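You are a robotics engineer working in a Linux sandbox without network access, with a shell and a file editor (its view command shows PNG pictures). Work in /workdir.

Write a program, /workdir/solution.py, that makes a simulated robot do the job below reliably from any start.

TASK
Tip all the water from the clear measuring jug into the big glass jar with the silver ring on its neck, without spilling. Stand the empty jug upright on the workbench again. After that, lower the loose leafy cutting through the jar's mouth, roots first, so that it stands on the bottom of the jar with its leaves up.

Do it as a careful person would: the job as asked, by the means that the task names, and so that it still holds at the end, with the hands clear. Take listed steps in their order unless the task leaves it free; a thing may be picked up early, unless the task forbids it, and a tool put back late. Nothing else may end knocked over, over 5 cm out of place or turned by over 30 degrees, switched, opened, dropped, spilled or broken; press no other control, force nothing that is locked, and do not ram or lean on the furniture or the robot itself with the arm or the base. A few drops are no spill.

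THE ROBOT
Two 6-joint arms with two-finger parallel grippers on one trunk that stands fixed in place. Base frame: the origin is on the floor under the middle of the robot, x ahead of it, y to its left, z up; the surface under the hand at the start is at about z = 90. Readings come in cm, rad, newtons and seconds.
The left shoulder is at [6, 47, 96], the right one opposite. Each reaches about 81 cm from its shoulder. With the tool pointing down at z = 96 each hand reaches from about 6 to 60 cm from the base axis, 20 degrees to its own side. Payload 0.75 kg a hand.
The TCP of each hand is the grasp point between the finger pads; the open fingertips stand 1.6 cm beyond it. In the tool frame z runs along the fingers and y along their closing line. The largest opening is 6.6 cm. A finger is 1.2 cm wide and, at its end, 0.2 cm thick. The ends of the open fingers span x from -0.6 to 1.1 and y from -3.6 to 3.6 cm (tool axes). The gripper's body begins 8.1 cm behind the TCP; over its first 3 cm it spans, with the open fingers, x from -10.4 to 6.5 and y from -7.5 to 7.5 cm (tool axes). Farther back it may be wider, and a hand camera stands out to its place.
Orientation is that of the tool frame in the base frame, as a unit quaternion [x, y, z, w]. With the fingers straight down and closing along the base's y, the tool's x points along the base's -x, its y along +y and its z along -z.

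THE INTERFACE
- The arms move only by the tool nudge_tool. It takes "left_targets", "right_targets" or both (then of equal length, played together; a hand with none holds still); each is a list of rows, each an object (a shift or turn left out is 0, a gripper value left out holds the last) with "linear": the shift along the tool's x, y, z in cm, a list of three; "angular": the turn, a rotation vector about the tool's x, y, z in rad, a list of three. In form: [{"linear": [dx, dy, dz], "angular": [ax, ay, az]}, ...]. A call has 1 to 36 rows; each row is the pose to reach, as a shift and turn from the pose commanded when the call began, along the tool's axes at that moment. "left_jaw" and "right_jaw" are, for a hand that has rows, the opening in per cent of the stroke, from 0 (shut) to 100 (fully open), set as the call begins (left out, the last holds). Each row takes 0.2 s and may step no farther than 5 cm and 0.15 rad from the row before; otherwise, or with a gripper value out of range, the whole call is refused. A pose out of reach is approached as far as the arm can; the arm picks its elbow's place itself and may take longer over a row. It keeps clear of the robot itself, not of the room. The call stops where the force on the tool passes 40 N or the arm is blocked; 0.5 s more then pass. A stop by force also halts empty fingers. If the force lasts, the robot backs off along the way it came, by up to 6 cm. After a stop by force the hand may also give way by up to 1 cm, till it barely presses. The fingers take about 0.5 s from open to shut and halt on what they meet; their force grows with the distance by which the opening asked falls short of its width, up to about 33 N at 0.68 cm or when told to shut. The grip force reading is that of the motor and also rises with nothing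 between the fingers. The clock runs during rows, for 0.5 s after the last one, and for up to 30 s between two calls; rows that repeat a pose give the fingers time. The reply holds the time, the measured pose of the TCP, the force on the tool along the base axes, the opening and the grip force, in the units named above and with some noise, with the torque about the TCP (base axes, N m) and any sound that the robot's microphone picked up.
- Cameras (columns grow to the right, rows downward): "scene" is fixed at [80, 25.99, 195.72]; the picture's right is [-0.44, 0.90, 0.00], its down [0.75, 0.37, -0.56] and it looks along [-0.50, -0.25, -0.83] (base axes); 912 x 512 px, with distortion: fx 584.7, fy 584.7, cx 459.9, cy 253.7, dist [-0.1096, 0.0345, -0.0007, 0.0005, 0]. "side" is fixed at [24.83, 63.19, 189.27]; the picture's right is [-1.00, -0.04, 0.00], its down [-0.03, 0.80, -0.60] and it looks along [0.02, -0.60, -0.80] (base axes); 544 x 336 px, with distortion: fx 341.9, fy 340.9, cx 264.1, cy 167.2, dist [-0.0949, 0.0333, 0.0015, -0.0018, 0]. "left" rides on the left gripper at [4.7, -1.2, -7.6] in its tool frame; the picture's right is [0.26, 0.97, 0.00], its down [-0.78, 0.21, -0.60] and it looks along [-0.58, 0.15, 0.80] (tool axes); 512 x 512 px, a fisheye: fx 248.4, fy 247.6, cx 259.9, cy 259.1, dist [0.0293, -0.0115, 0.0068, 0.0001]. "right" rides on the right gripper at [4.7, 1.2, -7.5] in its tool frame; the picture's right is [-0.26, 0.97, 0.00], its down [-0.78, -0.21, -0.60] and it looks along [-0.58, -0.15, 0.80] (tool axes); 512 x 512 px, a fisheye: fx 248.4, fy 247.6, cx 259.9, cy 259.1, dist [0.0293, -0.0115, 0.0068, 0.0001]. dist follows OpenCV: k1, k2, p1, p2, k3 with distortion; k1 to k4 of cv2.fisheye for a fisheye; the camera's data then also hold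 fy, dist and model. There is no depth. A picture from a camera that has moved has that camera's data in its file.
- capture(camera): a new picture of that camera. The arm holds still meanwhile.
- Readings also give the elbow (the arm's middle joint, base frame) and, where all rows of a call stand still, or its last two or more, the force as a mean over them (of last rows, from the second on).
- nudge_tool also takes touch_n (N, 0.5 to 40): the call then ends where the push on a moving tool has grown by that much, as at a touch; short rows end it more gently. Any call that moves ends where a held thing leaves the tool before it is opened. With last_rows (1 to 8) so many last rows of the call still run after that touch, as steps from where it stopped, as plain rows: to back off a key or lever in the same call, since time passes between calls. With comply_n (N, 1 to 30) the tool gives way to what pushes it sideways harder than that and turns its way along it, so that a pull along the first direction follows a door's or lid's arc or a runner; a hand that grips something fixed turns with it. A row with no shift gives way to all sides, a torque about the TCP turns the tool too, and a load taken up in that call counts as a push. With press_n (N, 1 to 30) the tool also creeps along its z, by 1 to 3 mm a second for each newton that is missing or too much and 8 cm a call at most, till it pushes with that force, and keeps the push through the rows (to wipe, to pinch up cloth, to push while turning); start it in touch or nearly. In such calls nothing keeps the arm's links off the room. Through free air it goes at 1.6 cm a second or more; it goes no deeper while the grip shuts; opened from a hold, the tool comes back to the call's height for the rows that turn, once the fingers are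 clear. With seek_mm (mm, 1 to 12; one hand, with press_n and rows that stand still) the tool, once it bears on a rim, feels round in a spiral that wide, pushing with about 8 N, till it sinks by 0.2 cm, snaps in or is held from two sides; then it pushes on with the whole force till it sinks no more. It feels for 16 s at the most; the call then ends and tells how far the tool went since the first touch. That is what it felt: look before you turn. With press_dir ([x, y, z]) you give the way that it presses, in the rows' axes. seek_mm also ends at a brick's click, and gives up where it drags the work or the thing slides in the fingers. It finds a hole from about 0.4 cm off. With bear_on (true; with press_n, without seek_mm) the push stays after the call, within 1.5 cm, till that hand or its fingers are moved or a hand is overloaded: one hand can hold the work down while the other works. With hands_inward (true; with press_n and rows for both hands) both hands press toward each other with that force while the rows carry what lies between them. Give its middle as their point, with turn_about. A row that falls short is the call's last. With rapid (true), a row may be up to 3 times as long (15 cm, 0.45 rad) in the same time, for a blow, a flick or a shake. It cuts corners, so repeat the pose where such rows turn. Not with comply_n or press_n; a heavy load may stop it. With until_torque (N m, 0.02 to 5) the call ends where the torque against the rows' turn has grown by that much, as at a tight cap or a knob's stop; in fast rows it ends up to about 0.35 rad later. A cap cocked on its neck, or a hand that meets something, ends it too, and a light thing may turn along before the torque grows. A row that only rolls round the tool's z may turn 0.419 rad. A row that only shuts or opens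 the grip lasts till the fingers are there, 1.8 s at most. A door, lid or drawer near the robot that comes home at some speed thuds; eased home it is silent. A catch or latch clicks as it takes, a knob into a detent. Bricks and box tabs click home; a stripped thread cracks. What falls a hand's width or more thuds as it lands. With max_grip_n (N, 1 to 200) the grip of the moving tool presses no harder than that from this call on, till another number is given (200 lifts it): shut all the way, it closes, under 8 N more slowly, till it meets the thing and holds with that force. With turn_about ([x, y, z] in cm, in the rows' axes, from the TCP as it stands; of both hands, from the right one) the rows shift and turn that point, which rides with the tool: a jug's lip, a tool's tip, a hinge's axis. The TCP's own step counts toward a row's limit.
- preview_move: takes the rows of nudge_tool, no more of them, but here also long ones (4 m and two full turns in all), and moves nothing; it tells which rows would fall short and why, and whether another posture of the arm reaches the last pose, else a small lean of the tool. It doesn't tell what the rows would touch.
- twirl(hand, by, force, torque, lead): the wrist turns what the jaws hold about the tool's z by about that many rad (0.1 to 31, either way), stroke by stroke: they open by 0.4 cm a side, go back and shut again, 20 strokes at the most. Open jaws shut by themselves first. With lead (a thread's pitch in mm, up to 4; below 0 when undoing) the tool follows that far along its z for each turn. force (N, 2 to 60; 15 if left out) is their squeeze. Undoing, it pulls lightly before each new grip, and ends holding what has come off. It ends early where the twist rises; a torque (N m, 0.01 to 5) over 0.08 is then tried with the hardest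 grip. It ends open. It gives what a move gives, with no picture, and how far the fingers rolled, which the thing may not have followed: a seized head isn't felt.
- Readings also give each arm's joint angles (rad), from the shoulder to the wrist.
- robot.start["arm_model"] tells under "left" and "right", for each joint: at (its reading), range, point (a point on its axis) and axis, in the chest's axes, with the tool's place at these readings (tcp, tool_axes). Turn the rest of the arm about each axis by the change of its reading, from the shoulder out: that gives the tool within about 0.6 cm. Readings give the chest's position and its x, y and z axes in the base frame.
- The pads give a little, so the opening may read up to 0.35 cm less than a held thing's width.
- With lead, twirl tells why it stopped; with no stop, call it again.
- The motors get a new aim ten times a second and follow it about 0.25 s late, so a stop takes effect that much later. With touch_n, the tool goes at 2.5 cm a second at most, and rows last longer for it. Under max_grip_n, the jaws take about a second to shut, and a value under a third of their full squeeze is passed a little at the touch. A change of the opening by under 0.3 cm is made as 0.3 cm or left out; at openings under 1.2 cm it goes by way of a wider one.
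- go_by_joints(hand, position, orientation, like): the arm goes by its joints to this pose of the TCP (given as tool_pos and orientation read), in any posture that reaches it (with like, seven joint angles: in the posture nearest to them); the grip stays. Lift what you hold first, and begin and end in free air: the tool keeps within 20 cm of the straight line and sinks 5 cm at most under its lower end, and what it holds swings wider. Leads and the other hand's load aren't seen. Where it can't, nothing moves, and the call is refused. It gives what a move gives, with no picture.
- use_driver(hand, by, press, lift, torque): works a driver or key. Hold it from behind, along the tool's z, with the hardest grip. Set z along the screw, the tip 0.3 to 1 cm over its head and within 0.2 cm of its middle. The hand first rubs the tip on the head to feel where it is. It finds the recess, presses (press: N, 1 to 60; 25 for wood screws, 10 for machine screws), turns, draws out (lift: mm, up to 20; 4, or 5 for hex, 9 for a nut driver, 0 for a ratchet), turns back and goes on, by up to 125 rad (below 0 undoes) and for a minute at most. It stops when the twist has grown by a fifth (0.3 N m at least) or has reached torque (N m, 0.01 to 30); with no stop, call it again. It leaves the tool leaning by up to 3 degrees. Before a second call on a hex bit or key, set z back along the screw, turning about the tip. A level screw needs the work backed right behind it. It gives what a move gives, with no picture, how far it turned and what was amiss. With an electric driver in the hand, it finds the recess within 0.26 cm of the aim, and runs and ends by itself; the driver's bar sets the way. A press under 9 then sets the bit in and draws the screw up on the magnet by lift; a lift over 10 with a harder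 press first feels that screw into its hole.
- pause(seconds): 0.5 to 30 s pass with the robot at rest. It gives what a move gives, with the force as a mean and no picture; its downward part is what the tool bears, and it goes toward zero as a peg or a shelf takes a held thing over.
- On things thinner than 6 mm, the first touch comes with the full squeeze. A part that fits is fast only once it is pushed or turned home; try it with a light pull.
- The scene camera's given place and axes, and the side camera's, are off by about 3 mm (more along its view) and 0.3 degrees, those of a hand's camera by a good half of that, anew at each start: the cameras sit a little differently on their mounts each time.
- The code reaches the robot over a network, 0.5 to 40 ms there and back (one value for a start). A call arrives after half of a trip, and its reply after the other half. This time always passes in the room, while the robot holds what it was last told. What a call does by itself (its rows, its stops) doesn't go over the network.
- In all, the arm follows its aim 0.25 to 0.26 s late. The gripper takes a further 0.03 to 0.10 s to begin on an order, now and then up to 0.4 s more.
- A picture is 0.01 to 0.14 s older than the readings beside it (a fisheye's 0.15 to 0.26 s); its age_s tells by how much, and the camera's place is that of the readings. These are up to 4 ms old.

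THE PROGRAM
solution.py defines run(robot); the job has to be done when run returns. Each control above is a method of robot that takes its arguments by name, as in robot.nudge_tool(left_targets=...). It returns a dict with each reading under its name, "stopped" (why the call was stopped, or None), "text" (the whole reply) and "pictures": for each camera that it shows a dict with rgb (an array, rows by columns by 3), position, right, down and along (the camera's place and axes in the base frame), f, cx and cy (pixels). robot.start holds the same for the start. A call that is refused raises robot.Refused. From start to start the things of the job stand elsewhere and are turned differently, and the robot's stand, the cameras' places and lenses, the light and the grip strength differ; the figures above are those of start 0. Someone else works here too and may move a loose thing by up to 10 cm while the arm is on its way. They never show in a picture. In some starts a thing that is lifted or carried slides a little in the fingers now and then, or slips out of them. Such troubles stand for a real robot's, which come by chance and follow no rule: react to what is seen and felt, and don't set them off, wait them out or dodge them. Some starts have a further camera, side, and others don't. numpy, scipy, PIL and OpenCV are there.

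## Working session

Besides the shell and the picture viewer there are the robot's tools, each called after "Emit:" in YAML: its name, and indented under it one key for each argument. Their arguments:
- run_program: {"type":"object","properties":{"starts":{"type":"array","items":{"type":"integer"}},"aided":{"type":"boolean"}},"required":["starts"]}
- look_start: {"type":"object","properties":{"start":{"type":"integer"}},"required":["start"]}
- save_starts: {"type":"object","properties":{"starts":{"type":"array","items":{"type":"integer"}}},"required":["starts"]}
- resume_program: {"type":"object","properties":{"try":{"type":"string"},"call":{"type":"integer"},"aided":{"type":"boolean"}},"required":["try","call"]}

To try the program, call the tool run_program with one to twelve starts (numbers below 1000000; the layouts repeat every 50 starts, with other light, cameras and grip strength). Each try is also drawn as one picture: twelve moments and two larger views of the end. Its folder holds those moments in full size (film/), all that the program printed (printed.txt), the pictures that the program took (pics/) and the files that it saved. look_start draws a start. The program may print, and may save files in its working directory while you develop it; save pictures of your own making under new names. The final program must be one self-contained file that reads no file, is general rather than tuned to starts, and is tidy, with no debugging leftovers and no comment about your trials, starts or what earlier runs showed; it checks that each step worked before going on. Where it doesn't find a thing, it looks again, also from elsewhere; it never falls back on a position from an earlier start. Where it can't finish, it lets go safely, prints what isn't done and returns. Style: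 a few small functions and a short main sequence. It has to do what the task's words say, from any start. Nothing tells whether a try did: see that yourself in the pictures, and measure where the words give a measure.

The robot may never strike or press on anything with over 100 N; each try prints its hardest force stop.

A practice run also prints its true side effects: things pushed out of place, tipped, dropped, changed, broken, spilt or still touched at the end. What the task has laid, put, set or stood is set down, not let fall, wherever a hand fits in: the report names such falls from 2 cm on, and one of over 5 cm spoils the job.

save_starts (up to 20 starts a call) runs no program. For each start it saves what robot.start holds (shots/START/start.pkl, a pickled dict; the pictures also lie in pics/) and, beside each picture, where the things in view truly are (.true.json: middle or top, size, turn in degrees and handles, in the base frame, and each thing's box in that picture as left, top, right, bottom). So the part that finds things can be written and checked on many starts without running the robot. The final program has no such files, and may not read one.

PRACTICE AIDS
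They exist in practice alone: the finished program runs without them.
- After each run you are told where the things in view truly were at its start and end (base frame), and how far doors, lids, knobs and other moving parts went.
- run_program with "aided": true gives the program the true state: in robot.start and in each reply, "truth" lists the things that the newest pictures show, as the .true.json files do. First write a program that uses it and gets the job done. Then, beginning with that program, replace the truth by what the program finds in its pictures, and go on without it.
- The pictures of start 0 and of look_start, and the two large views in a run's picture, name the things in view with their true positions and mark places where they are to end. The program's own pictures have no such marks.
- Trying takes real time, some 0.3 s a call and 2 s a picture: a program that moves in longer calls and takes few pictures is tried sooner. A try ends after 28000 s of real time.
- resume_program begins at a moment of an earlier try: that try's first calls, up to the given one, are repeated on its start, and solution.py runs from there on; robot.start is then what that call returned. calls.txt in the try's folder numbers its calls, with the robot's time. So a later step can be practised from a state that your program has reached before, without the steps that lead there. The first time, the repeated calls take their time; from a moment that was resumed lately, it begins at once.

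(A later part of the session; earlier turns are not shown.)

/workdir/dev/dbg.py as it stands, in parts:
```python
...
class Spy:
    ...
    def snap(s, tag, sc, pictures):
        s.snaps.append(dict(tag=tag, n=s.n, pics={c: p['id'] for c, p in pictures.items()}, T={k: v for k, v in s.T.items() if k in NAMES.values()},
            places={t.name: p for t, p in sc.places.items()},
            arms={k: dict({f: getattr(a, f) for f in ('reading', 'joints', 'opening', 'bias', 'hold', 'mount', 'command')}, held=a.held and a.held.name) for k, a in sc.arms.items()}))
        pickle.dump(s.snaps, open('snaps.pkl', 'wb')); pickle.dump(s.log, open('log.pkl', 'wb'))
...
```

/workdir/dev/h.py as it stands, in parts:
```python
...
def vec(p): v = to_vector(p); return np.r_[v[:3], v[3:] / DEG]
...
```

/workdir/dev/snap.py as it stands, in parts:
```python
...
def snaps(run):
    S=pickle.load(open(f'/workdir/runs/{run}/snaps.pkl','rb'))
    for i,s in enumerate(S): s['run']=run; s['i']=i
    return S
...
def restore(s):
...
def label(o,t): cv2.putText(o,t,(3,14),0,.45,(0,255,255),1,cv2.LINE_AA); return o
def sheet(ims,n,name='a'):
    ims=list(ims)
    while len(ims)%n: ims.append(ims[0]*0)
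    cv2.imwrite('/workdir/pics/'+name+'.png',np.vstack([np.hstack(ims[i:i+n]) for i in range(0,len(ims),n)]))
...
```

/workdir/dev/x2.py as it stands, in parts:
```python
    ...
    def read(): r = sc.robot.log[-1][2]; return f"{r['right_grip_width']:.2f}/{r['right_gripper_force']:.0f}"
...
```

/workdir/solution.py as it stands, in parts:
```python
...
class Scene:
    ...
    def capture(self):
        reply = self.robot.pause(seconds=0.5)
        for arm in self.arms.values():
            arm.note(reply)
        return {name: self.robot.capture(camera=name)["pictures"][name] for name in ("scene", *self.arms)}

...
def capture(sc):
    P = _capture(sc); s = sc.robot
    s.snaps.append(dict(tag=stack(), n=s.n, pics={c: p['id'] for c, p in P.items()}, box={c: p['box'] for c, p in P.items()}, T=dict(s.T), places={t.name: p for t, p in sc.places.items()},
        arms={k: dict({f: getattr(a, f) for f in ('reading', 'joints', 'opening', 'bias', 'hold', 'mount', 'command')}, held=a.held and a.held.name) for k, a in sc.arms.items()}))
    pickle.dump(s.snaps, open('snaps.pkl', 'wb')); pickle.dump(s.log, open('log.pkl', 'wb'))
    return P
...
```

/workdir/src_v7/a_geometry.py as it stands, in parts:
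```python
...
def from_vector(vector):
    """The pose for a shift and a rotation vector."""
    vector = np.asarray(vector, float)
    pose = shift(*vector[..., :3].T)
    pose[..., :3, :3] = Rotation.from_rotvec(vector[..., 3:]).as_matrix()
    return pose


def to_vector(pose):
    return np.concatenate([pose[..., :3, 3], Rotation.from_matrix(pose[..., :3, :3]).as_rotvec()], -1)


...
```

Emit:
run_program:
  starts: [63,65,66,67,68,69]
  aided: true

```text
start 63: the program ran to its end; ended at 453 s after 259 calls; force stops 0; side effects: none; picture: runs/032_start63/film.png
truly, at the start (base frame, cm): measuring jug middle [38.0, 30.2, 97.2], turned 6.0 degrees; big mason jar middle [43.8, 6.5, 98.7], turned -80.0 degrees; workbench top top [63.5, -18.0, 90.0], turned -90.0 degrees; pothos cutting middle [41.0, -23.0, 103.9], turned -47.0 degrees; mason jar top [43.8, 6.5, 90.4], turned -80.0 degrees; bottle opener middle [40.5, 60.4, 90.6], turned -146.0 degrees; pliers middle [56.4, -44.1, 90.8], turned -90.0 degrees; case clip middle [52.8, 62.1, 91.3], turned to -0.0 degrees (shut 0.0, open 90.0); kitchen scale tare button middle [58.9, 31.5, 91.9], slid to -0.0 (shut 0.0, open 0.2); second drone motor middle [56.7, -26.2, 91.9], turned to -0.0 degrees (shut 0.0, open 360.0); sponge middle [63.0, -53.5, 91.6]; 9 mm heat-shrink tube middle [61.2, 57.9, 90.6], turned -90.0 degrees; 9 mm heat-shrink tube middle [61.1, 58.9, 90.6], turned -90.0 degrees; 9 mm heat-shrink tube middle [61.1, 59.9, 90.6], turned -90.0 degrees; 9 mm heat-shrink tube middle [61.2, 60.9, 90.6], turned -90.0 degrees; 9 mm heat-shrink tube middle [61.2, 61.9, 90.6], turned -90.0 degrees
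truly, at the end (base frame, cm): measuring jug middle [37.5, 29.7, 97.2], turned -1.0 degrees; big mason jar middle [43.8, 6.5, 98.7], turned -80.0 degrees; workbench top top [63.5, -18.0, 90.0], turned -90.0 degrees; pothos cutting middle [41.7, 11.2, 104.3], turned -94.0 degrees; mason jar top [43.8, 6.5, 90.4], turned -80.0 degrees; jar ring middle [43.8, 6.5, 106.6], turned -80.0 degrees; bottle opener middle [40.5, 60.4, 90.6], turned -146.0 degrees
truly, parts that move: case clip turns from 0 (shut) to 90 (open) degrees: -0 at the start, -0 to -0 on the way, -0 at the end; kitchen scale tare button slides from 0 (shut) to 2 (open) mm: -0 at the start, -0 to -0 on the way, -0 at the end; second drone motor turns from 0 (shut) to 360 (open) degrees: -0 at the start, -0 to -0 on the way, -0 at the end; second drone motor turns from 0 (shut) to 360 (open) degrees: -0 at the start, -0 to -0 on the way, -0 at the end; second drone motor turns from 0 (shut) to 360 (open) degrees: -0 at the start, -0 to -0 on the way, -0 at the end; second drone motor turns from 0 (shut) to 360 (open) degrees: -0 at the start, -0 to -0 on the way, -0 at the end; fan rotor turns from 0 (shut) to 360 (open) degrees: -0 at the start, -0 to -0 on the way, -0 at the end

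start 65: the program ran to its end; ended at 433 s after 266 calls; force stops 0; side effects: none; picture: runs/032_start65/film.png
truly, at the start (base frame, cm): measuring jug middle [40.6, 24.0, 97.2], turned 14.0 degrees; big mason jar middle [39.3, 2.3, 98.7], turned 54.0 degrees; workbench top top [68.5, -18.0, 90.0], turned -90.0 degrees; pothos cutting middle [44.9, -11.9, 103.9], turned -179.0 degrees; mason jar top [39.3, 2.3, 90.4], turned 54.0 degrees; bottle opener middle [45.5, 60.4, 90.6], turned -146.0 degrees; key ring middle [48.7, 62.5, 90.3], turned to -0.5 degrees (shut -5.0, open 150.0); pliers middle [61.4, -44.1, 90.8], turned -90.0 degrees; case clip middle [57.8, 62.1, 91.3], turned to -0.0 degrees (shut 0.0, open 90.0); 4 mm heat-shrink tube middle [60.8, 57.6, 90.7], turned -90.0 degrees; 4 mm heat-shrink tube middle [61.0, 58.1, 90.7], turned -90.0 degrees; 4 mm heat-shrink tube middle [61.0, 57.4, 90.4], turned -90.0 degrees; 4 mm heat-shrink tube middle [61.1, 58.5, 90.7], turned -90.0 degrees; 4 mm heat-shrink tube middle [61.0, 58.9, 90.7], turned -90.0 degrees; 4 mm heat-shrink tube middle [61.1, 59.3, 90.7], turned -90.0 degrees; 4 mm heat-shrink tube middle [61.0, 59.7, 90.7], turned -90.0 degrees
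truly, at the end (base frame, cm): measuring jug middle [40.5, 24.7, 97.2], turned 20.0 degrees; big mason jar middle [39.3, 2.3, 98.7], turned 54.0 degrees; workbench top top [68.5, -18.0, 90.0], turned -90.0 degrees; pothos cutting middle [42.3, 6.2, 104.3], turned -152.0 degrees; mason jar top [39.3, 2.3, 90.4], turned 54.0 degrees; jar ring middle [39.3, 2.3, 106.6], turned 54.0 degrees
truly, parts that move: key ring turns from -5 (shut) to 150 (open) degrees: -0.5 at the start, -0.5 to -0.5 on the way, -0.5 at the end; case clip turns from 0 (shut) to 90 (open) degrees: -0 at the start, -0 to -0 on the way, -0 at the end; second drone motor turns from 0 (shut) to 360 (open) degrees: -0 at the start, -0 to -0 on the way, -0 at the end; kitchen scale tare button slides from 0 (shut) to 2 (open) mm: -0 at the start, -0 to -0 on the way, -0 at the end; second drone motor turns from 0 (shut) to 360 (open) degrees: -0 at the start, -0 to -0 on the way, -0 at the end; second drone motor turns from 0 (shut) to 360 (open) degrees: -0 at the start, -0 to -0 on the way, -0 at the end

start 66: the program ran to its end; ended at 354 s after 210 calls; force stops 0; side effects: none; picture: runs/032_start66/film.png
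truly, at the start (base frame, cm): measuring jug middle [33.0, 14.8, 97.2], turned 179.0 degrees; big mason jar middle [29.8, -8.7, 98.7], turned 50.0 degrees; workbench top top [58.5, -18.0, 90.0], turned -90.0 degrees; pothos cutting middle [32.5, -29.2, 103.9], turned 113.0 degrees; mason jar top [29.8, -8.7, 90.4], turned 50.0 degrees; bottle opener middle [35.5, 60.4, 90.6], turned -146.0 degrees; pliers middle [51.4, -44.1, 90.8], turned -90.0 degrees; case clip middle [47.8, 62.1, 91.3], turned to -0.0 degrees (shut 0.0, open 90.0); kitchen scale tare button middle [53.9, 31.5, 91.9], slid to -0.0 (shut 0.0, open 0.2); sponge middle [58.0, -53.5, 91.6]; 9 mm heat-shrink tube middle [56.2, 57.9, 90.6], turned -90.0 degrees; 9 mm heat-shrink tube middle [56.1, 58.9, 90.6], turned -90.0 degrees; second drone motor middle [51.7, -26.2, 91.9], turned to -0.0 degrees (shut 0.0, open 360.0); 9 mm heat-shrink tube middle [56.1, 59.9, 90.6], turned -90.0 degrees; 9 mm heat-shrink tube middle [56.2, 60.9, 90.6], turned -90.0 degrees; jar ring middle [29.8, -8.7, 106.6], turned 50.0 degrees
truly, at the end (base frame, cm): measuring jug middle [33.7, 14.9, 97.2], turned -180.0 degrees; big mason jar middle [29.8, -8.7, 98.7], turned 50.0 degrees; workbench top top [58.5, -18.0, 90.0], turned -90.0 degrees; pothos cutting middle [34.0, -10.7, 104.3], turned 138.0 degrees; jar ring middle [29.8, -8.7, 106.6], turned 50.0 degrees; bottle opener middle [35.5, 60.4, 90.6], turned -146.0 degrees; pliers middle [51.4, -44.1, 90.8], turned -90.0 degrees; key ring middle [38.7, 62.5, 90.3], turned to -0.5 degrees (shut -5.0, open 150.0)
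truly, parts that move: case clip turns from 0 (shut) to 90 (open) degrees: -0 at the start, -0 to -0 on the way, -0 at the end; kitchen scale tare button slides from 0 (shut) to 2 (open) mm: -0 at the start, -0 to -0 on the way, -0 at the end; second drone motor turns from 0 (shut) to 360 (open) degrees: -0 at the start, -0 to -0 on the way, -0 at the end; key ring turns from -5 (shut) to 150 (open) degrees: -0.5 at the start, -0.5 to -0.5 on the way, -0.5 at the end; second drone motor turns from 0 (shut) to 360 (open) degrees: -0 at the start, -0 to -0 on the way, -0 at the end; second drone motor turns from 0 (shut) to 360 (open) degrees: -0 at the start, -0 to -0 on the way, -0 at the end
plant: the right arm was stopped: stopped in row 8 (right hand): the held thing left the tool; the commanded pose is now the measured one

start 67: the program ran to its end; ended at 374 s after 251 calls; force stops 0; side effects: none; picture: runs/032_start67/film.png
truly, at the start (base frame, cm): measuring jug middle [33.7, 32.4, 97.2], turned -63.0 degrees; big mason jar middle [32.3, 4.6, 98.7], turned 45.0 degrees; workbench top top [58.5, -23.0, 90.0], turned -90.0 degrees; pothos cutting middle [32.7, -36.8, 103.9], turned 105.0 degrees; mason jar top [32.3, 4.6, 90.4], turned 45.0 degrees; bottle opener middle [35.5, 55.4, 90.6], turned -146.0 degrees; key ring middle [38.7, 57.5, 90.3], turned to -0.5 degrees (shut -5.0, open 150.0); case clip middle [47.8, 57.1, 91.3], turned to -0.0 degrees (shut 0.0, open 90.0); pliers middle [51.4, -49.1, 90.8], turned -90.0 degrees; 4 mm heat-shrink tube middle [51.0, 61.0, 90.7], turned -89.0 degrees; 4 mm heat-shrink tube middle [51.1, 61.4, 90.7], turned -89.0 degrees; second drone motor middle [51.7, -31.2, 91.9],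 turned to -0.0 degrees (shut 0.0, open 360.0); 4 mm heat-shrink tube middle [51.1, 62.2, 90.7], turned -89.0 degrees; 4 mm heat-shrink tube middle [51.0, 62.6, 90.7], turned -89.0 degrees; 4 mm heat-shrink tube middle [50.8, 63.0, 90.7], turned -89.0 degrees; 4 mm heat-shrink tube middle [50.7, 63.9, 90.7], turned -89.0 degrees
truly, at the end (base frame, cm): measuring jug middle [34.2, 32.1, 97.2], turned -64.0 degrees; big mason jar middle [32.3, 4.6, 98.7], turned 46.0 degrees; workbench top top [58.5, -23.0, 90.0], turned -90.0 degrees; pothos cutting middle [35.5, 8.5, 104.3], turned -156.0 degrees; mason jar top [32.3, 4.6, 90.4], turned 46.0 degrees; jar ring middle [32.3, 4.6, 106.6], turned 46.0 degrees; bottle opener middle [35.5, 55.4, 90.6], turned -146.0 degrees; second drone motor middle [51.7, -31.2, 91.9], turned to -0.0 degrees (shut 0.0, open 360.0)
truly, parts that move: key ring turns from -5 (shut) to 150 (open) degrees: -0.5 at the start, -0.5 to -0.5 on the way, -0.5 at the end; case clip turns from 0 (shut) to 90 (open) degrees: -0 at the start, -0 to -0 on the way, -0 at the end; second drone motor turns from 0 (shut) to 360 (open) degrees: -0 at the start, -0 to -0 on the way, -0 at the end; kitchen scale tare button slides from 0 (shut) to 2 (open) mm: -0 at the start, -0 to -0 on the way, -0 at the end; second drone motor turns from 0 (shut) to 360 (open) degrees: -0 at the start, -0 to -0 on the way, -0 at the end; second drone motor turns from 0 (shut) to 360 (open) degrees: -0 at the start, -0 to -0 on the way, -0 at the end; second drone motor turns from 0 (shut) to 360 (open) degrees: -0 at the start, -0 to -0 on the way, -0 at the end

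start 68: the program ran to its end; ended at 415 s after 272 calls; force stops 0; side effects: none; picture: runs/032_start68/film.png
truly, at the start (base frame, cm): measuring jug middle [42.4, 29.6, 97.2], turned 80.0 degrees; big mason jar middle [31.1, 5.2, 98.7], turned 48.0 degrees; workbench top top [58.5, -18.0, 90.0], turned -90.0 degrees; pothos cutting middle [35.0, -17.5, 103.9], turned -119.0 degrees; mason jar top [31.1, 5.2, 90.4], turned 48.0 degrees; bottle opener middle [35.5, 60.4, 90.6], turned -146.0 degrees; key ring middle [38.7, 62.5, 90.3], turned to -0.5 degrees (shut -5.0, open 150.0); pliers middle [51.4, -44.1, 90.8], turned -90.0 degrees; case clip middle [47.8, 62.1, 91.3], turned to -0.0 degrees (shut 0.0, open 90.0); kitchen scale tare button middle [53.9, 31.5, 91.9], slid to -0.0 (shut 0.0, open 0.2); sponge middle [58.0, -53.5, 91.6]; 9 mm heat-shrink tube middle [56.2, 57.9, 90.6], turned -90.0 degrees; 9 mm heat-shrink tube middle [56.1, 58.9, 90.6], turned -90.0 degrees; second drone motor middle [51.7, -26.2, 91.9], turned to -0.0 degrees (shut 0.0, open 360.0); 9 mm heat-shrink tube middle [56.1, 59.9, 90.6], turned -90.0 degrees; 9 mm heat-shrink tube middle [56.2, 60.9, 90.6], turned -90.0 degrees
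truly, at the end (base frame, cm): measuring jug middle [42.1, 29.3, 97.2], turned 73.0 degrees; big mason jar middle [31.1, 5.2, 98.7], turned 48.0 degrees; workbench top top [58.5, -18.0, 90.0], turned -90.0 degrees; pothos cutting middle [31.4, 9.7, 104.3], turned -121.0 degrees; mason jar top [31.1, 5.2, 90.4], turned 48.0 degrees; jar ring middle [31.1, 5.2, 106.6], turned 48.0 degrees; bottle opener middle [35.5, 60.4, 90.6], turned -146.0 degrees; pliers middle [51.4, -44.1, 90.8], turned -90.0 degrees; second drone motor middle [51.7, -26.2, 91.9], turned to -0.0 degrees (shut 0.0, open 360.0)
truly, parts that move: key ring turns from -5 (shut) to 150 (open) degrees: -0.5 at the start, -0.5 to -0.5 on the way, -0.5 at the end; case clip turns from 0 (shut) to 90 (open) degrees: -0 at the start, -0 to -0 on the way, -0 at the end; kitchen scale tare button slides from 0 (shut) to 2 (open) mm: -0 at the start, -0 to -0 on the way, -0 at the end; second drone motor turns from 0 (shut) to 360 (open) degrees: -0 at the start, -0 to -0 on the way, -0 at the end; second drone motor turns from 0 (shut) to 360 (open) degrees: -0 at the start, -0 to -0 on the way, -0 at the end; second drone motor turns from 0 (shut) to 360 (open) degrees: -0 at the start, -0 to -0 on the way, -0 at the end; second drone motor turns from 0 (shut) to 360 (open) degrees: -0 at the start, -0 to -0 on the way, -0 at the end; second drone motor turns from 0 (shut) to 360 (open) degrees: -0 at the start, -0 to -0 on the way, -0 at the end

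start 69: the program ran to its end; ended at 394 s after 248 calls; force stops 0; side effects: none; picture: runs/032_start69/film.png
truly, at the start (base frame, cm): measuring jug middle [43.0, 33.0, 97.2], turned -21.0 degrees; big mason jar middle [45.7, 2.9, 98.7], turned 118.0 degrees; workbench top top [63.5, -18.0, 90.0], turned -90.0 degrees; pothos cutting middle [37.1, -18.6, 103.9], turned 108.0 degrees; mason jar top [45.7, 2.9, 90.4], turned 118.0 degrees; bottle opener middle [40.5, 60.4, 90.6], turned -146.0 degrees; key ring middle [43.7, 62.5, 90.3], turned to -0.5 degrees (shut -5.0, open 150.0); pliers middle [56.4, -44.1, 90.8], turned -90.0 degrees; case clip middle [52.8, 62.1, 91.3], turned to -0.0 degrees (shut 0.0, open 90.0); kitchen scale tare button middle [58.9, 31.5, 91.9], slid to -0.0 (shut 0.0, open 0.2); sponge middle [63.0, -53.5, 91.6]; second drone motor middle [56.7, -26.2, 91.9], turned to -0.0 degrees (shut 0.0, open 360.0); 9 mm heat-shrink tube middle [61.2, 57.9, 90.6], turned -90.0 degrees; 9 mm heat-shrink tube middle [61.1, 58.9, 90.6], turned -90.0 degrees; 9 mm heat-shrink tube middle [61.1, 59.9, 90.6], turned -90.0 degrees; 9 mm heat-shrink tube middle [61.2, 60.9, 90.6], turned -90.0 degrees
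truly, at the end (base frame, cm): measuring jug middle [42.9, 32.9, 97.2], turned -22.0 degrees; big mason jar middle [45.7, 2.9, 98.7], turned 118.0 degrees; workbench top top [63.5, -18.0, 90.0], turned -90.0 degrees; pothos cutting middle [49.7, -0.2, 104.3], turned 123.0 degrees; mason jar top [45.7, 2.9, 90.4], turned 118.0 degrees; bottle opener middle [40.5, 60.4, 90.6], turned -146.0 degrees
truly, parts that move: key ring turns from -5 (shut) to 150 (open) degrees: -0.5 at the start, -0.5 to -0.5 on the way, -0.5 at the end; case clip turns from 0 (shut) to 90 (open) degrees: -0 at the start, -0 to -0 on the way, -0 at the end; kitchen scale tare button slides from 0 (shut) to 2 (open) mm: -0 at the start, -0 to -0 on the way, -0 at the end; second drone motor turns from 0 (shut) to 360 (open) degrees: -0 at the start, -0 to -0 on the way, -0 at the end; second drone motor turns from 0 (shut) to 360 (open) degrees: -0 at the start, -0 to -0 on the way, -0 at the end; second drone motor turns from 0 (shut) to 360 (open) degrees: -0 at the start, -0 to -0 on the way, -0 at the end
```

```bash
cd /workdir; grep -n -E "plant|!!|release|let_go" runs/032_start66/log.txt | cut -c1-330; python dev/lip.py 032
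```

```text
22:  release jug est z -0.26 true -0.20000000000000284 tilt 2 Fz [-6.0, -6.8, 4.9, 3.9, 3.6, 3.4, 5.4, 6.8, 8.2, 3.4]
23:  !! moved 129 measuring jug [33.3, 14.9, 97.4] -180.0 -> [33.7, 14.9, 97.2] -180.0 tilt 0
25:18 n147 t223 plant>survey jar/s:1.00*1.0 jar/l:0.96*1.0 jar/r:1.00*0.3 ev 4.3 | err [-0.11 -0.19 -0.   -1.28] jar [-0.11 -0.19] b [ 0.  -0.2 -0.1  2.8  0.9  0.5] [-0.9  0.1 -0.1  0.3 -3.2 -2.4]
26:18 n147 t223 plant>survey jar/s:1.00*1.0 jar/l:0.96*1.0 jar/r:0.00*0.2 cut/s:0.89*1.0 cut/l:0.63*1.0 cut/r:1.00*1.0 ev 4.4 | err [-0.41  0.11 -0.02  0.53] jar [-0.07 -0.27] b [-0.  -0.1 -0.1  2.8  0.9  0.7] [-0.8  0.  -0.2  1.4 -2.9 -3.6]
28:19 n153 t255 plant>fetch>grip jar/s:1.00*1.0 jar/l:1.00*1.0 jar/r:0.00*0.2 cut/s:0.88*1.0 cut/l:0.62*1.0 cut/r:0.96*0.9 ev 3.7 | err [-0.12  0.13  0.02 -0.64] jar [-0.13 -0.3 ] b [-0.   0.  -0.   2.7  0.8  0.9] [ 0.8  0.4 -0.  -1.4  2.7 -3.2]
29:20 n158 t259 plant>fetch>grip jar/s:1.00*1.0 jar/l:1.00*1.0 cut/s:0.89*1.0 cut/l:0.63*1.0 cut/r:0.98*0.7 ev 3.3 | err [ 0.02  0.23  0.01 -0.7 ] jar [-0.25 -0.27] b [-0.1  0.1 -0.   2.9  0.8  1. ] [ 0.9  0.3  0.1 -0.8  2.6 -3.4]
30:21 n163 t262 plant>fetch>grip jar/s:1.00*1.0 jar/l:1.00*1.0 cut/s:0.89*1.0 cut/l:0.63*1.0 cut/r:0.98*0.7 ev 3.3 | err [-0.04  0.25 -0.   -0.42] jar [-0.29 -0.22] b [-0.   0.1 -0.   2.9  0.7  1. ] [ 0.9  0.2  0.1 -0.5  2.7 -3.5]
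31:22 n169 t268 plant>fetch>grip jar/s:1.00*1.0 jar/l:0.91*1.0 cut/s:0.87*1.0 cut/l:0.63*1.0 cut/r:1.00*0.6 ev 3.2 | err [-0.05  0.15 -0.01 -0.82] jar [-0.17 -0.26] b [-0.1  0.2 -0.   2.9  0.7  1. ] [ 0.9  0.2 -0.  -0.8  2.9 -3.3]
32:23 n176 t275 plant>fetch jar/s:1.00*1.0 jar/l:0.99*1.0 cut/s:0.90*1.0 cut/l:0.65*1.0 cut/r:0.99*0.5 ev 3.0 | tilt 2 true [ -0.62 -17.76   5.69] err [ 0.08 -0.37 -0.46] was [-0.24  0.29 -0.26] rot [ 0.  1. -2.] w 0.14 b [ 0.9  0.1  0.1 -0.2  2.8 -3.7]
34:24 n182 t284 plant>fetch jar/s:1.00*1.0 jar/l:1.00*1.0 cut/s:0.88*1.0 cut/l:0.98*0.7 cut/r:0.98*0.5 ev 3.1 | tilt 2 true [ -0.54 -17.79   5.88] err [ 0.05 -0.37 -0.22] was [ 0.19 -0.17 -0.41] rot [ 0.  1. -0.] w 0.14 b [ 0.8  0.1 -0.2 -0.1  2.6 -3.9]
35:25 n187 t290 plant>fetch jar/s:1.00*1.0 jar/l:1.00*1.0 cut/s:0.89*1.0 cut/l:0.76*0.6 cut/r:1.00*0.5 ev 3.0 | tilt 3 true [ 0.13 -6.82 21.46] err [ 0.23 -0.11 -0.54] was [-0.36 -1.25 -1.09] rot [-1. -0. -2.] w 0.14 b [ 0.4  0.4 -0.3 -0.9  0.7 -1.6]
36:  !! call 188 nudge_tool plant>fetch ['heard: thud', 'stopped in row 8 (right hand): the held thing left the tool; the commanded pose is now the measured one']
37:26 n192 t295 let_go jar/s:0.99*1.0 jar/l:0.98*1.0 cut/s:0.27*1.0 cut/l:0.35*0.7 cut/r:0.16*0.5 ev 0.0 | tilt 0 true [-0.5  -0.43  0.4 ] err [ 0.75  0.76 19.38] was [ 0.57  0.68 19.33] rot [-0. -0. 16.] w 0.0 b 
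38:  release cutting est z 19.73 true 0.4000000000000057 tilt 0 Fz [-13.9, 1.4]
39:27 n204 t314 let_go jar/s:1.00*1.0 jar/l:0.98*1.0 ev 3.9 | err [-0.23 -0.2   0.01 -0.11] jar [-0.23 -0.2 ] b [-0.7 -0.6  0.5  2.9 -2.   0.8]
40:27 n204 t314 let_go jar/s:0.99*1.0 jar/l:0.97*1.0 jug/s:0.88*1.0 jug/l:0.82*0.2 jug/r:0.71*0.1 ev 1.7 | err [ 0.3   0.16 -0.02 -0.85] jar [-0.24 -0.27] b [-0.6 -0.6  0.5  2.7 -2.1  0.7] [ 0.2  0.7 -0.2 -2.5  0.3  1. ]
41:27 n204 t314 let_go jar/s:0.99*1.0 jar/l:0.98*1.0 cut/s:0.60*1.0 cut/l:0.79*1.0 ev 2.4 | err [-0.03  0.37 -0.37 -0.65] jar [-0.26 -0.33] b [-0.7 -0.6  0.5  2.5 -2.   1.1]
42:28 n210 t353 plant>survey jar/s:0.98*1.0 jar/l:0.98*1.0 jar/r:0.92*0.4 ev 4.2 | err [-0.13 -0.1  -0.   -0.01] jar [-0.13 -0.1 ] b [-0.3 -0.5  0.4  2.2  0.5  0.6] [-0.6  0.4 -0.3 -1.4 -3.4  0.1]
43:28 n210 t353 plant>survey jar/s:1.00*1.0 jar/l:0.98*1.0 jar/r:0.93*0.3 cut/s:0.63*1.0 cut/l:0.57*1.0 cut/r:1.00*0.2 ev 2.5 | err [-0.04  0.06 -0.34 -0.26] jar [-0.06 -0.1 ] b [-0.3 -0.5  0.3  2.7  0.7  0.1] [-0.6  0.1 -0.3  0.6 -3.3 -2.7]
start63 66°(0.0,-0.7,4.0,r-8) 72°(-0.1,-1.1,3.4,r-8) 78°(-0.1,-1.3,3.3,r-8) 84°(0.1,-1.3,3.6,r-8) 90°(-0.3,-1.2,3.0,r-8) 95°(-0.3,-1.3,3.2,r-8)
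start65 64°(1.3,-0.1,3.2,r1) 70°(1.3,-0.0,3.4,r0) 76°(1.1,0.0,3.2,r0) 82°(1.2,0.1,3.5,r-0) 88°(1.0,0.2,3.6,r0) 93°(0.8,0.1,4.0,r-1)
start66 68°(0.9,-0.4,3.0,r-2) 74°(0.8,-0.1,2.8,r-2) 79°(0.6,-0.5,2.9,r-3) 85°(0.7,-0.3,3.0,r-3) 90°(0.4,-0.4,3.0,r-3) 95°(0.4,-0.3,2.9,r-3)
start67 66°(1.0,0.0,3.2,r0) 72°(0.9,-0.2,3.0,r-0) 79°(1.0,-0.2,3.0,r-0) 84°(0.9,-0.3,3.1,r-1) 91°(1.0,-0.3,3.1,r-0) 95°(0.9,-0.4,3.6,r-0)
start68 64°(1.2,-0.1,3.2,r-0) 70°(1.1,-0.1,3.3,r-0) 76°(1.1,-0.1,3.3,r-1) 81°(1.0,-0.1,3.4,r-1) 87°(0.9,0.0,3.7,r-0) 93°(0.7,-0.1,3.8,r-1)
start69 68°(1.1,-0.0,2.6,r3) 74°(1.2,-0.4,2.6,r3) 79°(1.0,-0.4,3.4,r3) 85°(1.1,-0.5,3.6,r3) 91°(1.2,-0.5,2.8,r2) 96°(0.9,-0.6,2.8,r2)
```

View /workdir/runs/032_start66/film.png

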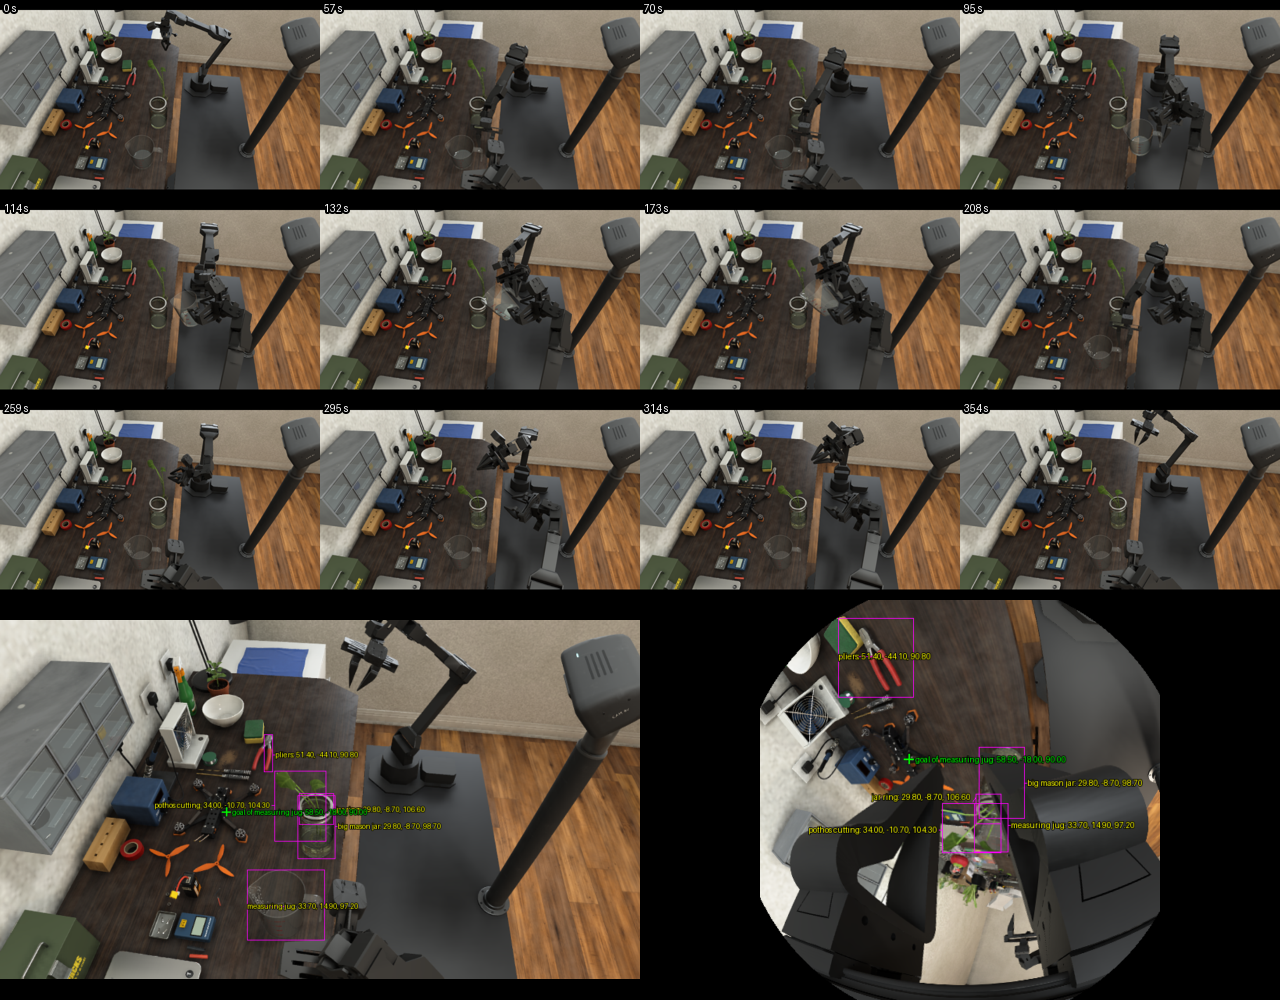

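```bash
cd /workdir; python - <<'E'
exec(open('/workdir/dev/snap.py').read())
log=pickle.load(open('runs/032_start66/log.pkl','rb'))
for i in range(168,190):
    k,a,r=log[i]
    if k=='nudge_tool' and 'right_targets' in a: print(i+1,r['t'],len(a['right_targets']),np.round(a['right_targets'][-1]['linear'],1),np.round(a['right_targets'][-1]['angular'],2),r['right_tool_pos'],r['right_grip_width'],r['right_gripper_force'],r['right_ft_force'])
S=snaps('032_start66')
for i in range(22,27):
    a=S[i]['arms']['right']
    if a['hold'] is not None: print(i,vec(inv(a['hold'])))
ims=[]
for i in 22,23,24,25,26:
    sc,P=restore(S[i]); ims.append(label(cv2.resize(np.clip(P['right']['rgb'][100:380,120:400,::-1]*1.3,0,255).astype(np.uint8),(380,380),interpolation=cv2.INTER_CUBIC),str(i)))
for i in 24,25,26:
    sc,P=restore(S[i]); ims.append(label(cv2.resize(np.clip(P['left']['rgb'][:,:,::-1]*1.3,0,255).astype(np.uint8),(380,380),interpolation=cv2.INTER_AREA),str(i)))
sheet(ims,4)
E
grep plan runs/032_start66/log.txt | grep -v ">"
```

```text
170 270.4 4 [-0.   0.1  1.7] [ 0.01 -0.01 -0.  ] [29.0, -25.81, 112.21] 2.12 0.1 [-0.1, 13.5, 2.9]
171 272.4 6 [0. 0. 0.] [-0. -0. -0.] [29.03, -25.85, 112.23] 0.14 24.1 [2.1, 9.3, 2.3]
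172 274.1 6 [-5.7  0.2 -1.8] [-0.02  0.   -0.01] [29.12, -25.91, 117.58] 0.14 24.3 [0.3, 1.2, -8.2]
183 289.0 15 [-12.   10.   -6.8] [-0.37  0.04 -0.09] [29.32, -17.27, 132.58] 0.14 24.2 [-2.9, -11.6, -13.9]
188 294.1 8 [1.4 8.1 1.8] [-0.29  0.06 -0.17] [29.86, -8.8, 131.47] 0.0 18.3 [0.2, 1.2, 1.4]
22 [  9.56  -0.56   9.47  94.9   97.73 -49.88]
23 [  0.41  -0.13  21.39 117.32  55.87 -78.42]
24 [  0.47  -0.05  21.54 118.66  54.68 -77.85]
25 [  0.5   -0.07  21.54 119.13  53.97 -78.04]
26 [  0.48  -0.01  21.51 118.24  54.37 -77.45]
  plan jug 0.69 ('right', array([9.5 , 0.6 , 9.44]), 35, 147)
  plan jug 0.99 ('right', array([9.72, 0.68, 9.17]), 37, 169)
  plan cutting 0.92 ('right', array([ 0.5 ,  0.1 , 21.37]), 22, 154)
  plan cutting 0.95 ('right', array([ 0.47, -0.05, 21.54]), 23, 154)
```

View /workdir/pics/a.png

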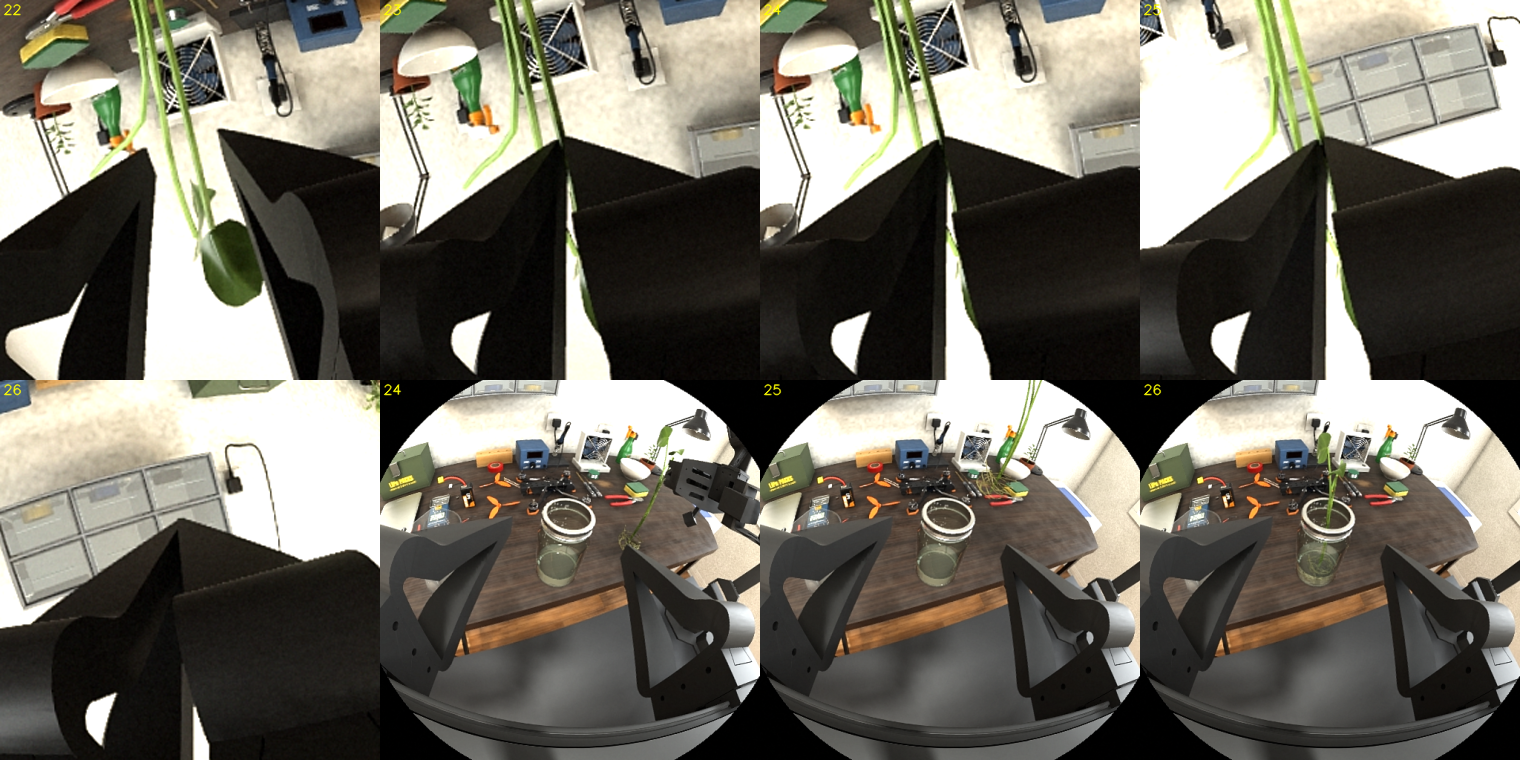

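```bash
cd /workdir; cp solution.py /tmp/sol_032.py; cat > dev/x4.py <<'E'
import pickle,sys
# x4.py run call side cuts...
log=pickle.load(open(f'/workdir/runs/{sys.argv[1]}/log.pkl','rb')); side=sys.argv[3]
src=open('/workdir/src/a_geometry.py').read(); cuts=[0]+[int(x) for x in sys.argv[4:]]
open('/workdir/solution.py','w').write(src+'''
ROWS=%r; S=%r
def run(robot):
    P=[np.eye(4)]+[from_vector(r['linear']+r['angular']) for r in ROWS]
    for a,b in %r:
        r=robot.nudge_tool(**{S+'_targets':[dict(linear=v[:3].tolist(),angular=v[3:].tolist()) for v in to_vector(inv(P[a])@np.array(P[a+1:b+1]))]})
        print(r['t'],r[S+'_tool_pos'],r[S+'_grip_width'],r['stopped'])
        for c in 'left','right': robot.capture(camera=c)
'''%(log[int(sys.argv[2])-1][1][side+'_targets'],side,list(zip(cuts,cuts[1:]))))
E
python dev/x4.py 032_start66 188 right 2 4 6 7 8
```

```text
(no output)
```

Emit:
resume_program:
  try: "032_start66"
  call: 187
  aided: true

```text
start 66: the program ran to its end; ended at 295 s after 15 calls; force stops 0; side effects: none; picture: runs/033_start66/film.png
truly, at the start (base frame, cm): measuring jug middle [33.0, 14.8, 97.2], turned 179.0 degrees; big mason jar middle [29.8, -8.7, 98.7], turned 50.0 degrees; workbench top top [58.5, -18.0, 90.0], turned -90.0 degrees; pothos cutting middle [32.5, -29.2, 103.9], turned 113.0 degrees; mason jar top [29.8, -8.7, 90.4], turned 50.0 degrees; bottle opener middle [35.5, 60.4, 90.6], turned -146.0 degrees; pliers middle [51.4, -44.1, 90.8], turned -90.0 degrees; case clip middle [47.8, 62.1, 91.3], turned to -0.0 degrees (shut 0.0, open 90.0); kitchen scale tare button middle [53.9, 31.5, 91.9], slid to -0.0 (shut 0.0, open 0.2); sponge middle [58.0, -53.5, 91.6]; 9 mm heat-shrink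 tube middle [56.2, 57.9, 90.6], turned -90.0 degrees; 9 mm heat-shrink tube middle [56.1, 58.9, 90.6], turned -90.0 degrees; second drone motor middle [51.7, -26.2, 91.9], turned to -0.0 degrees (shut 0.0, open 360.0); 9 mm heat-shrink tube middle [56.1, 59.9, 90.6], turned -90.0 degrees; 9 mm heat-shrink tube middle [56.2, 60.9, 90.6], turned -90.0 degrees; jar ring middle [29.8, -8.7, 106.6], turned 50.0 degrees
truly, at the end (base frame, cm): measuring jug middle [33.7, 14.9, 97.2], turned -180.0 degrees; big mason jar middle [29.8, -8.7, 98.7], turned 50.0 degrees; workbench top top [58.5, -18.0, 90.0], turned -90.0 degrees; pothos cutting middle [34.7, -10.6, 104.4], turned 139.0 degrees; jar ring middle [29.8, -8.7, 106.6], turned 50.0 degrees
truly, parts that move: case clip turns from 0 (shut) to 90 (open) degrees: -0 at the start, -0 to -0 on the way, -0 at the end; kitchen scale tare button slides from 0 (shut) to 2 (open) mm: -0 at the start, -0 to -0 on the way, -0 at the end; second drone motor turns from 0 (shut) to 360 (open) degrees: -0 at the start, -0 to -0 on the way, -0 at the end; second drone motor turns from 0 (shut) to 360 (open) degrees: -0 at the start, -0 to -0 on the way, -0 at the end; second drone motor turns from 0 (shut) to 360 (open) degrees: -0 at the start, -0 to -0 on the way, -0 at the end
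291.1 [29.33, -16.07, 132.11] 0.14 None
292.0 [29.57, -13.52, 131.55] 0.14 None
293.8 [29.67, -10.25, 131.47] 0.0 stopped in row 2 (right hand): the held thing left the tool; the commanded pose is now the measured one
294.5 [29.53, -9.6, 131.62] 0.0 None
295.3 [29.56, -9.01, 131.66] 0.0 None
```

```bash
cd /workdir; python - <<'E'
import cv2,glob,numpy as np
rows=[]
for c,box in ('right',(100,380,120,400)),('left',(30,330,130,430)):
    fs=sorted(glob.glob(f'/workdir/runs/033_start66/pics/*{c}.png'))[:5]
    rows.append(np.hstack([cv2.resize(cv2.imread(f)[box[0]:box[1],box[2]:box[3]],(304,304),interpolation=cv2.INTER_CUBIC) for f in fs]))
cv2.imwrite('/tmp/a.png',np.vstack(rows))
E
```

```text
(no output)
```

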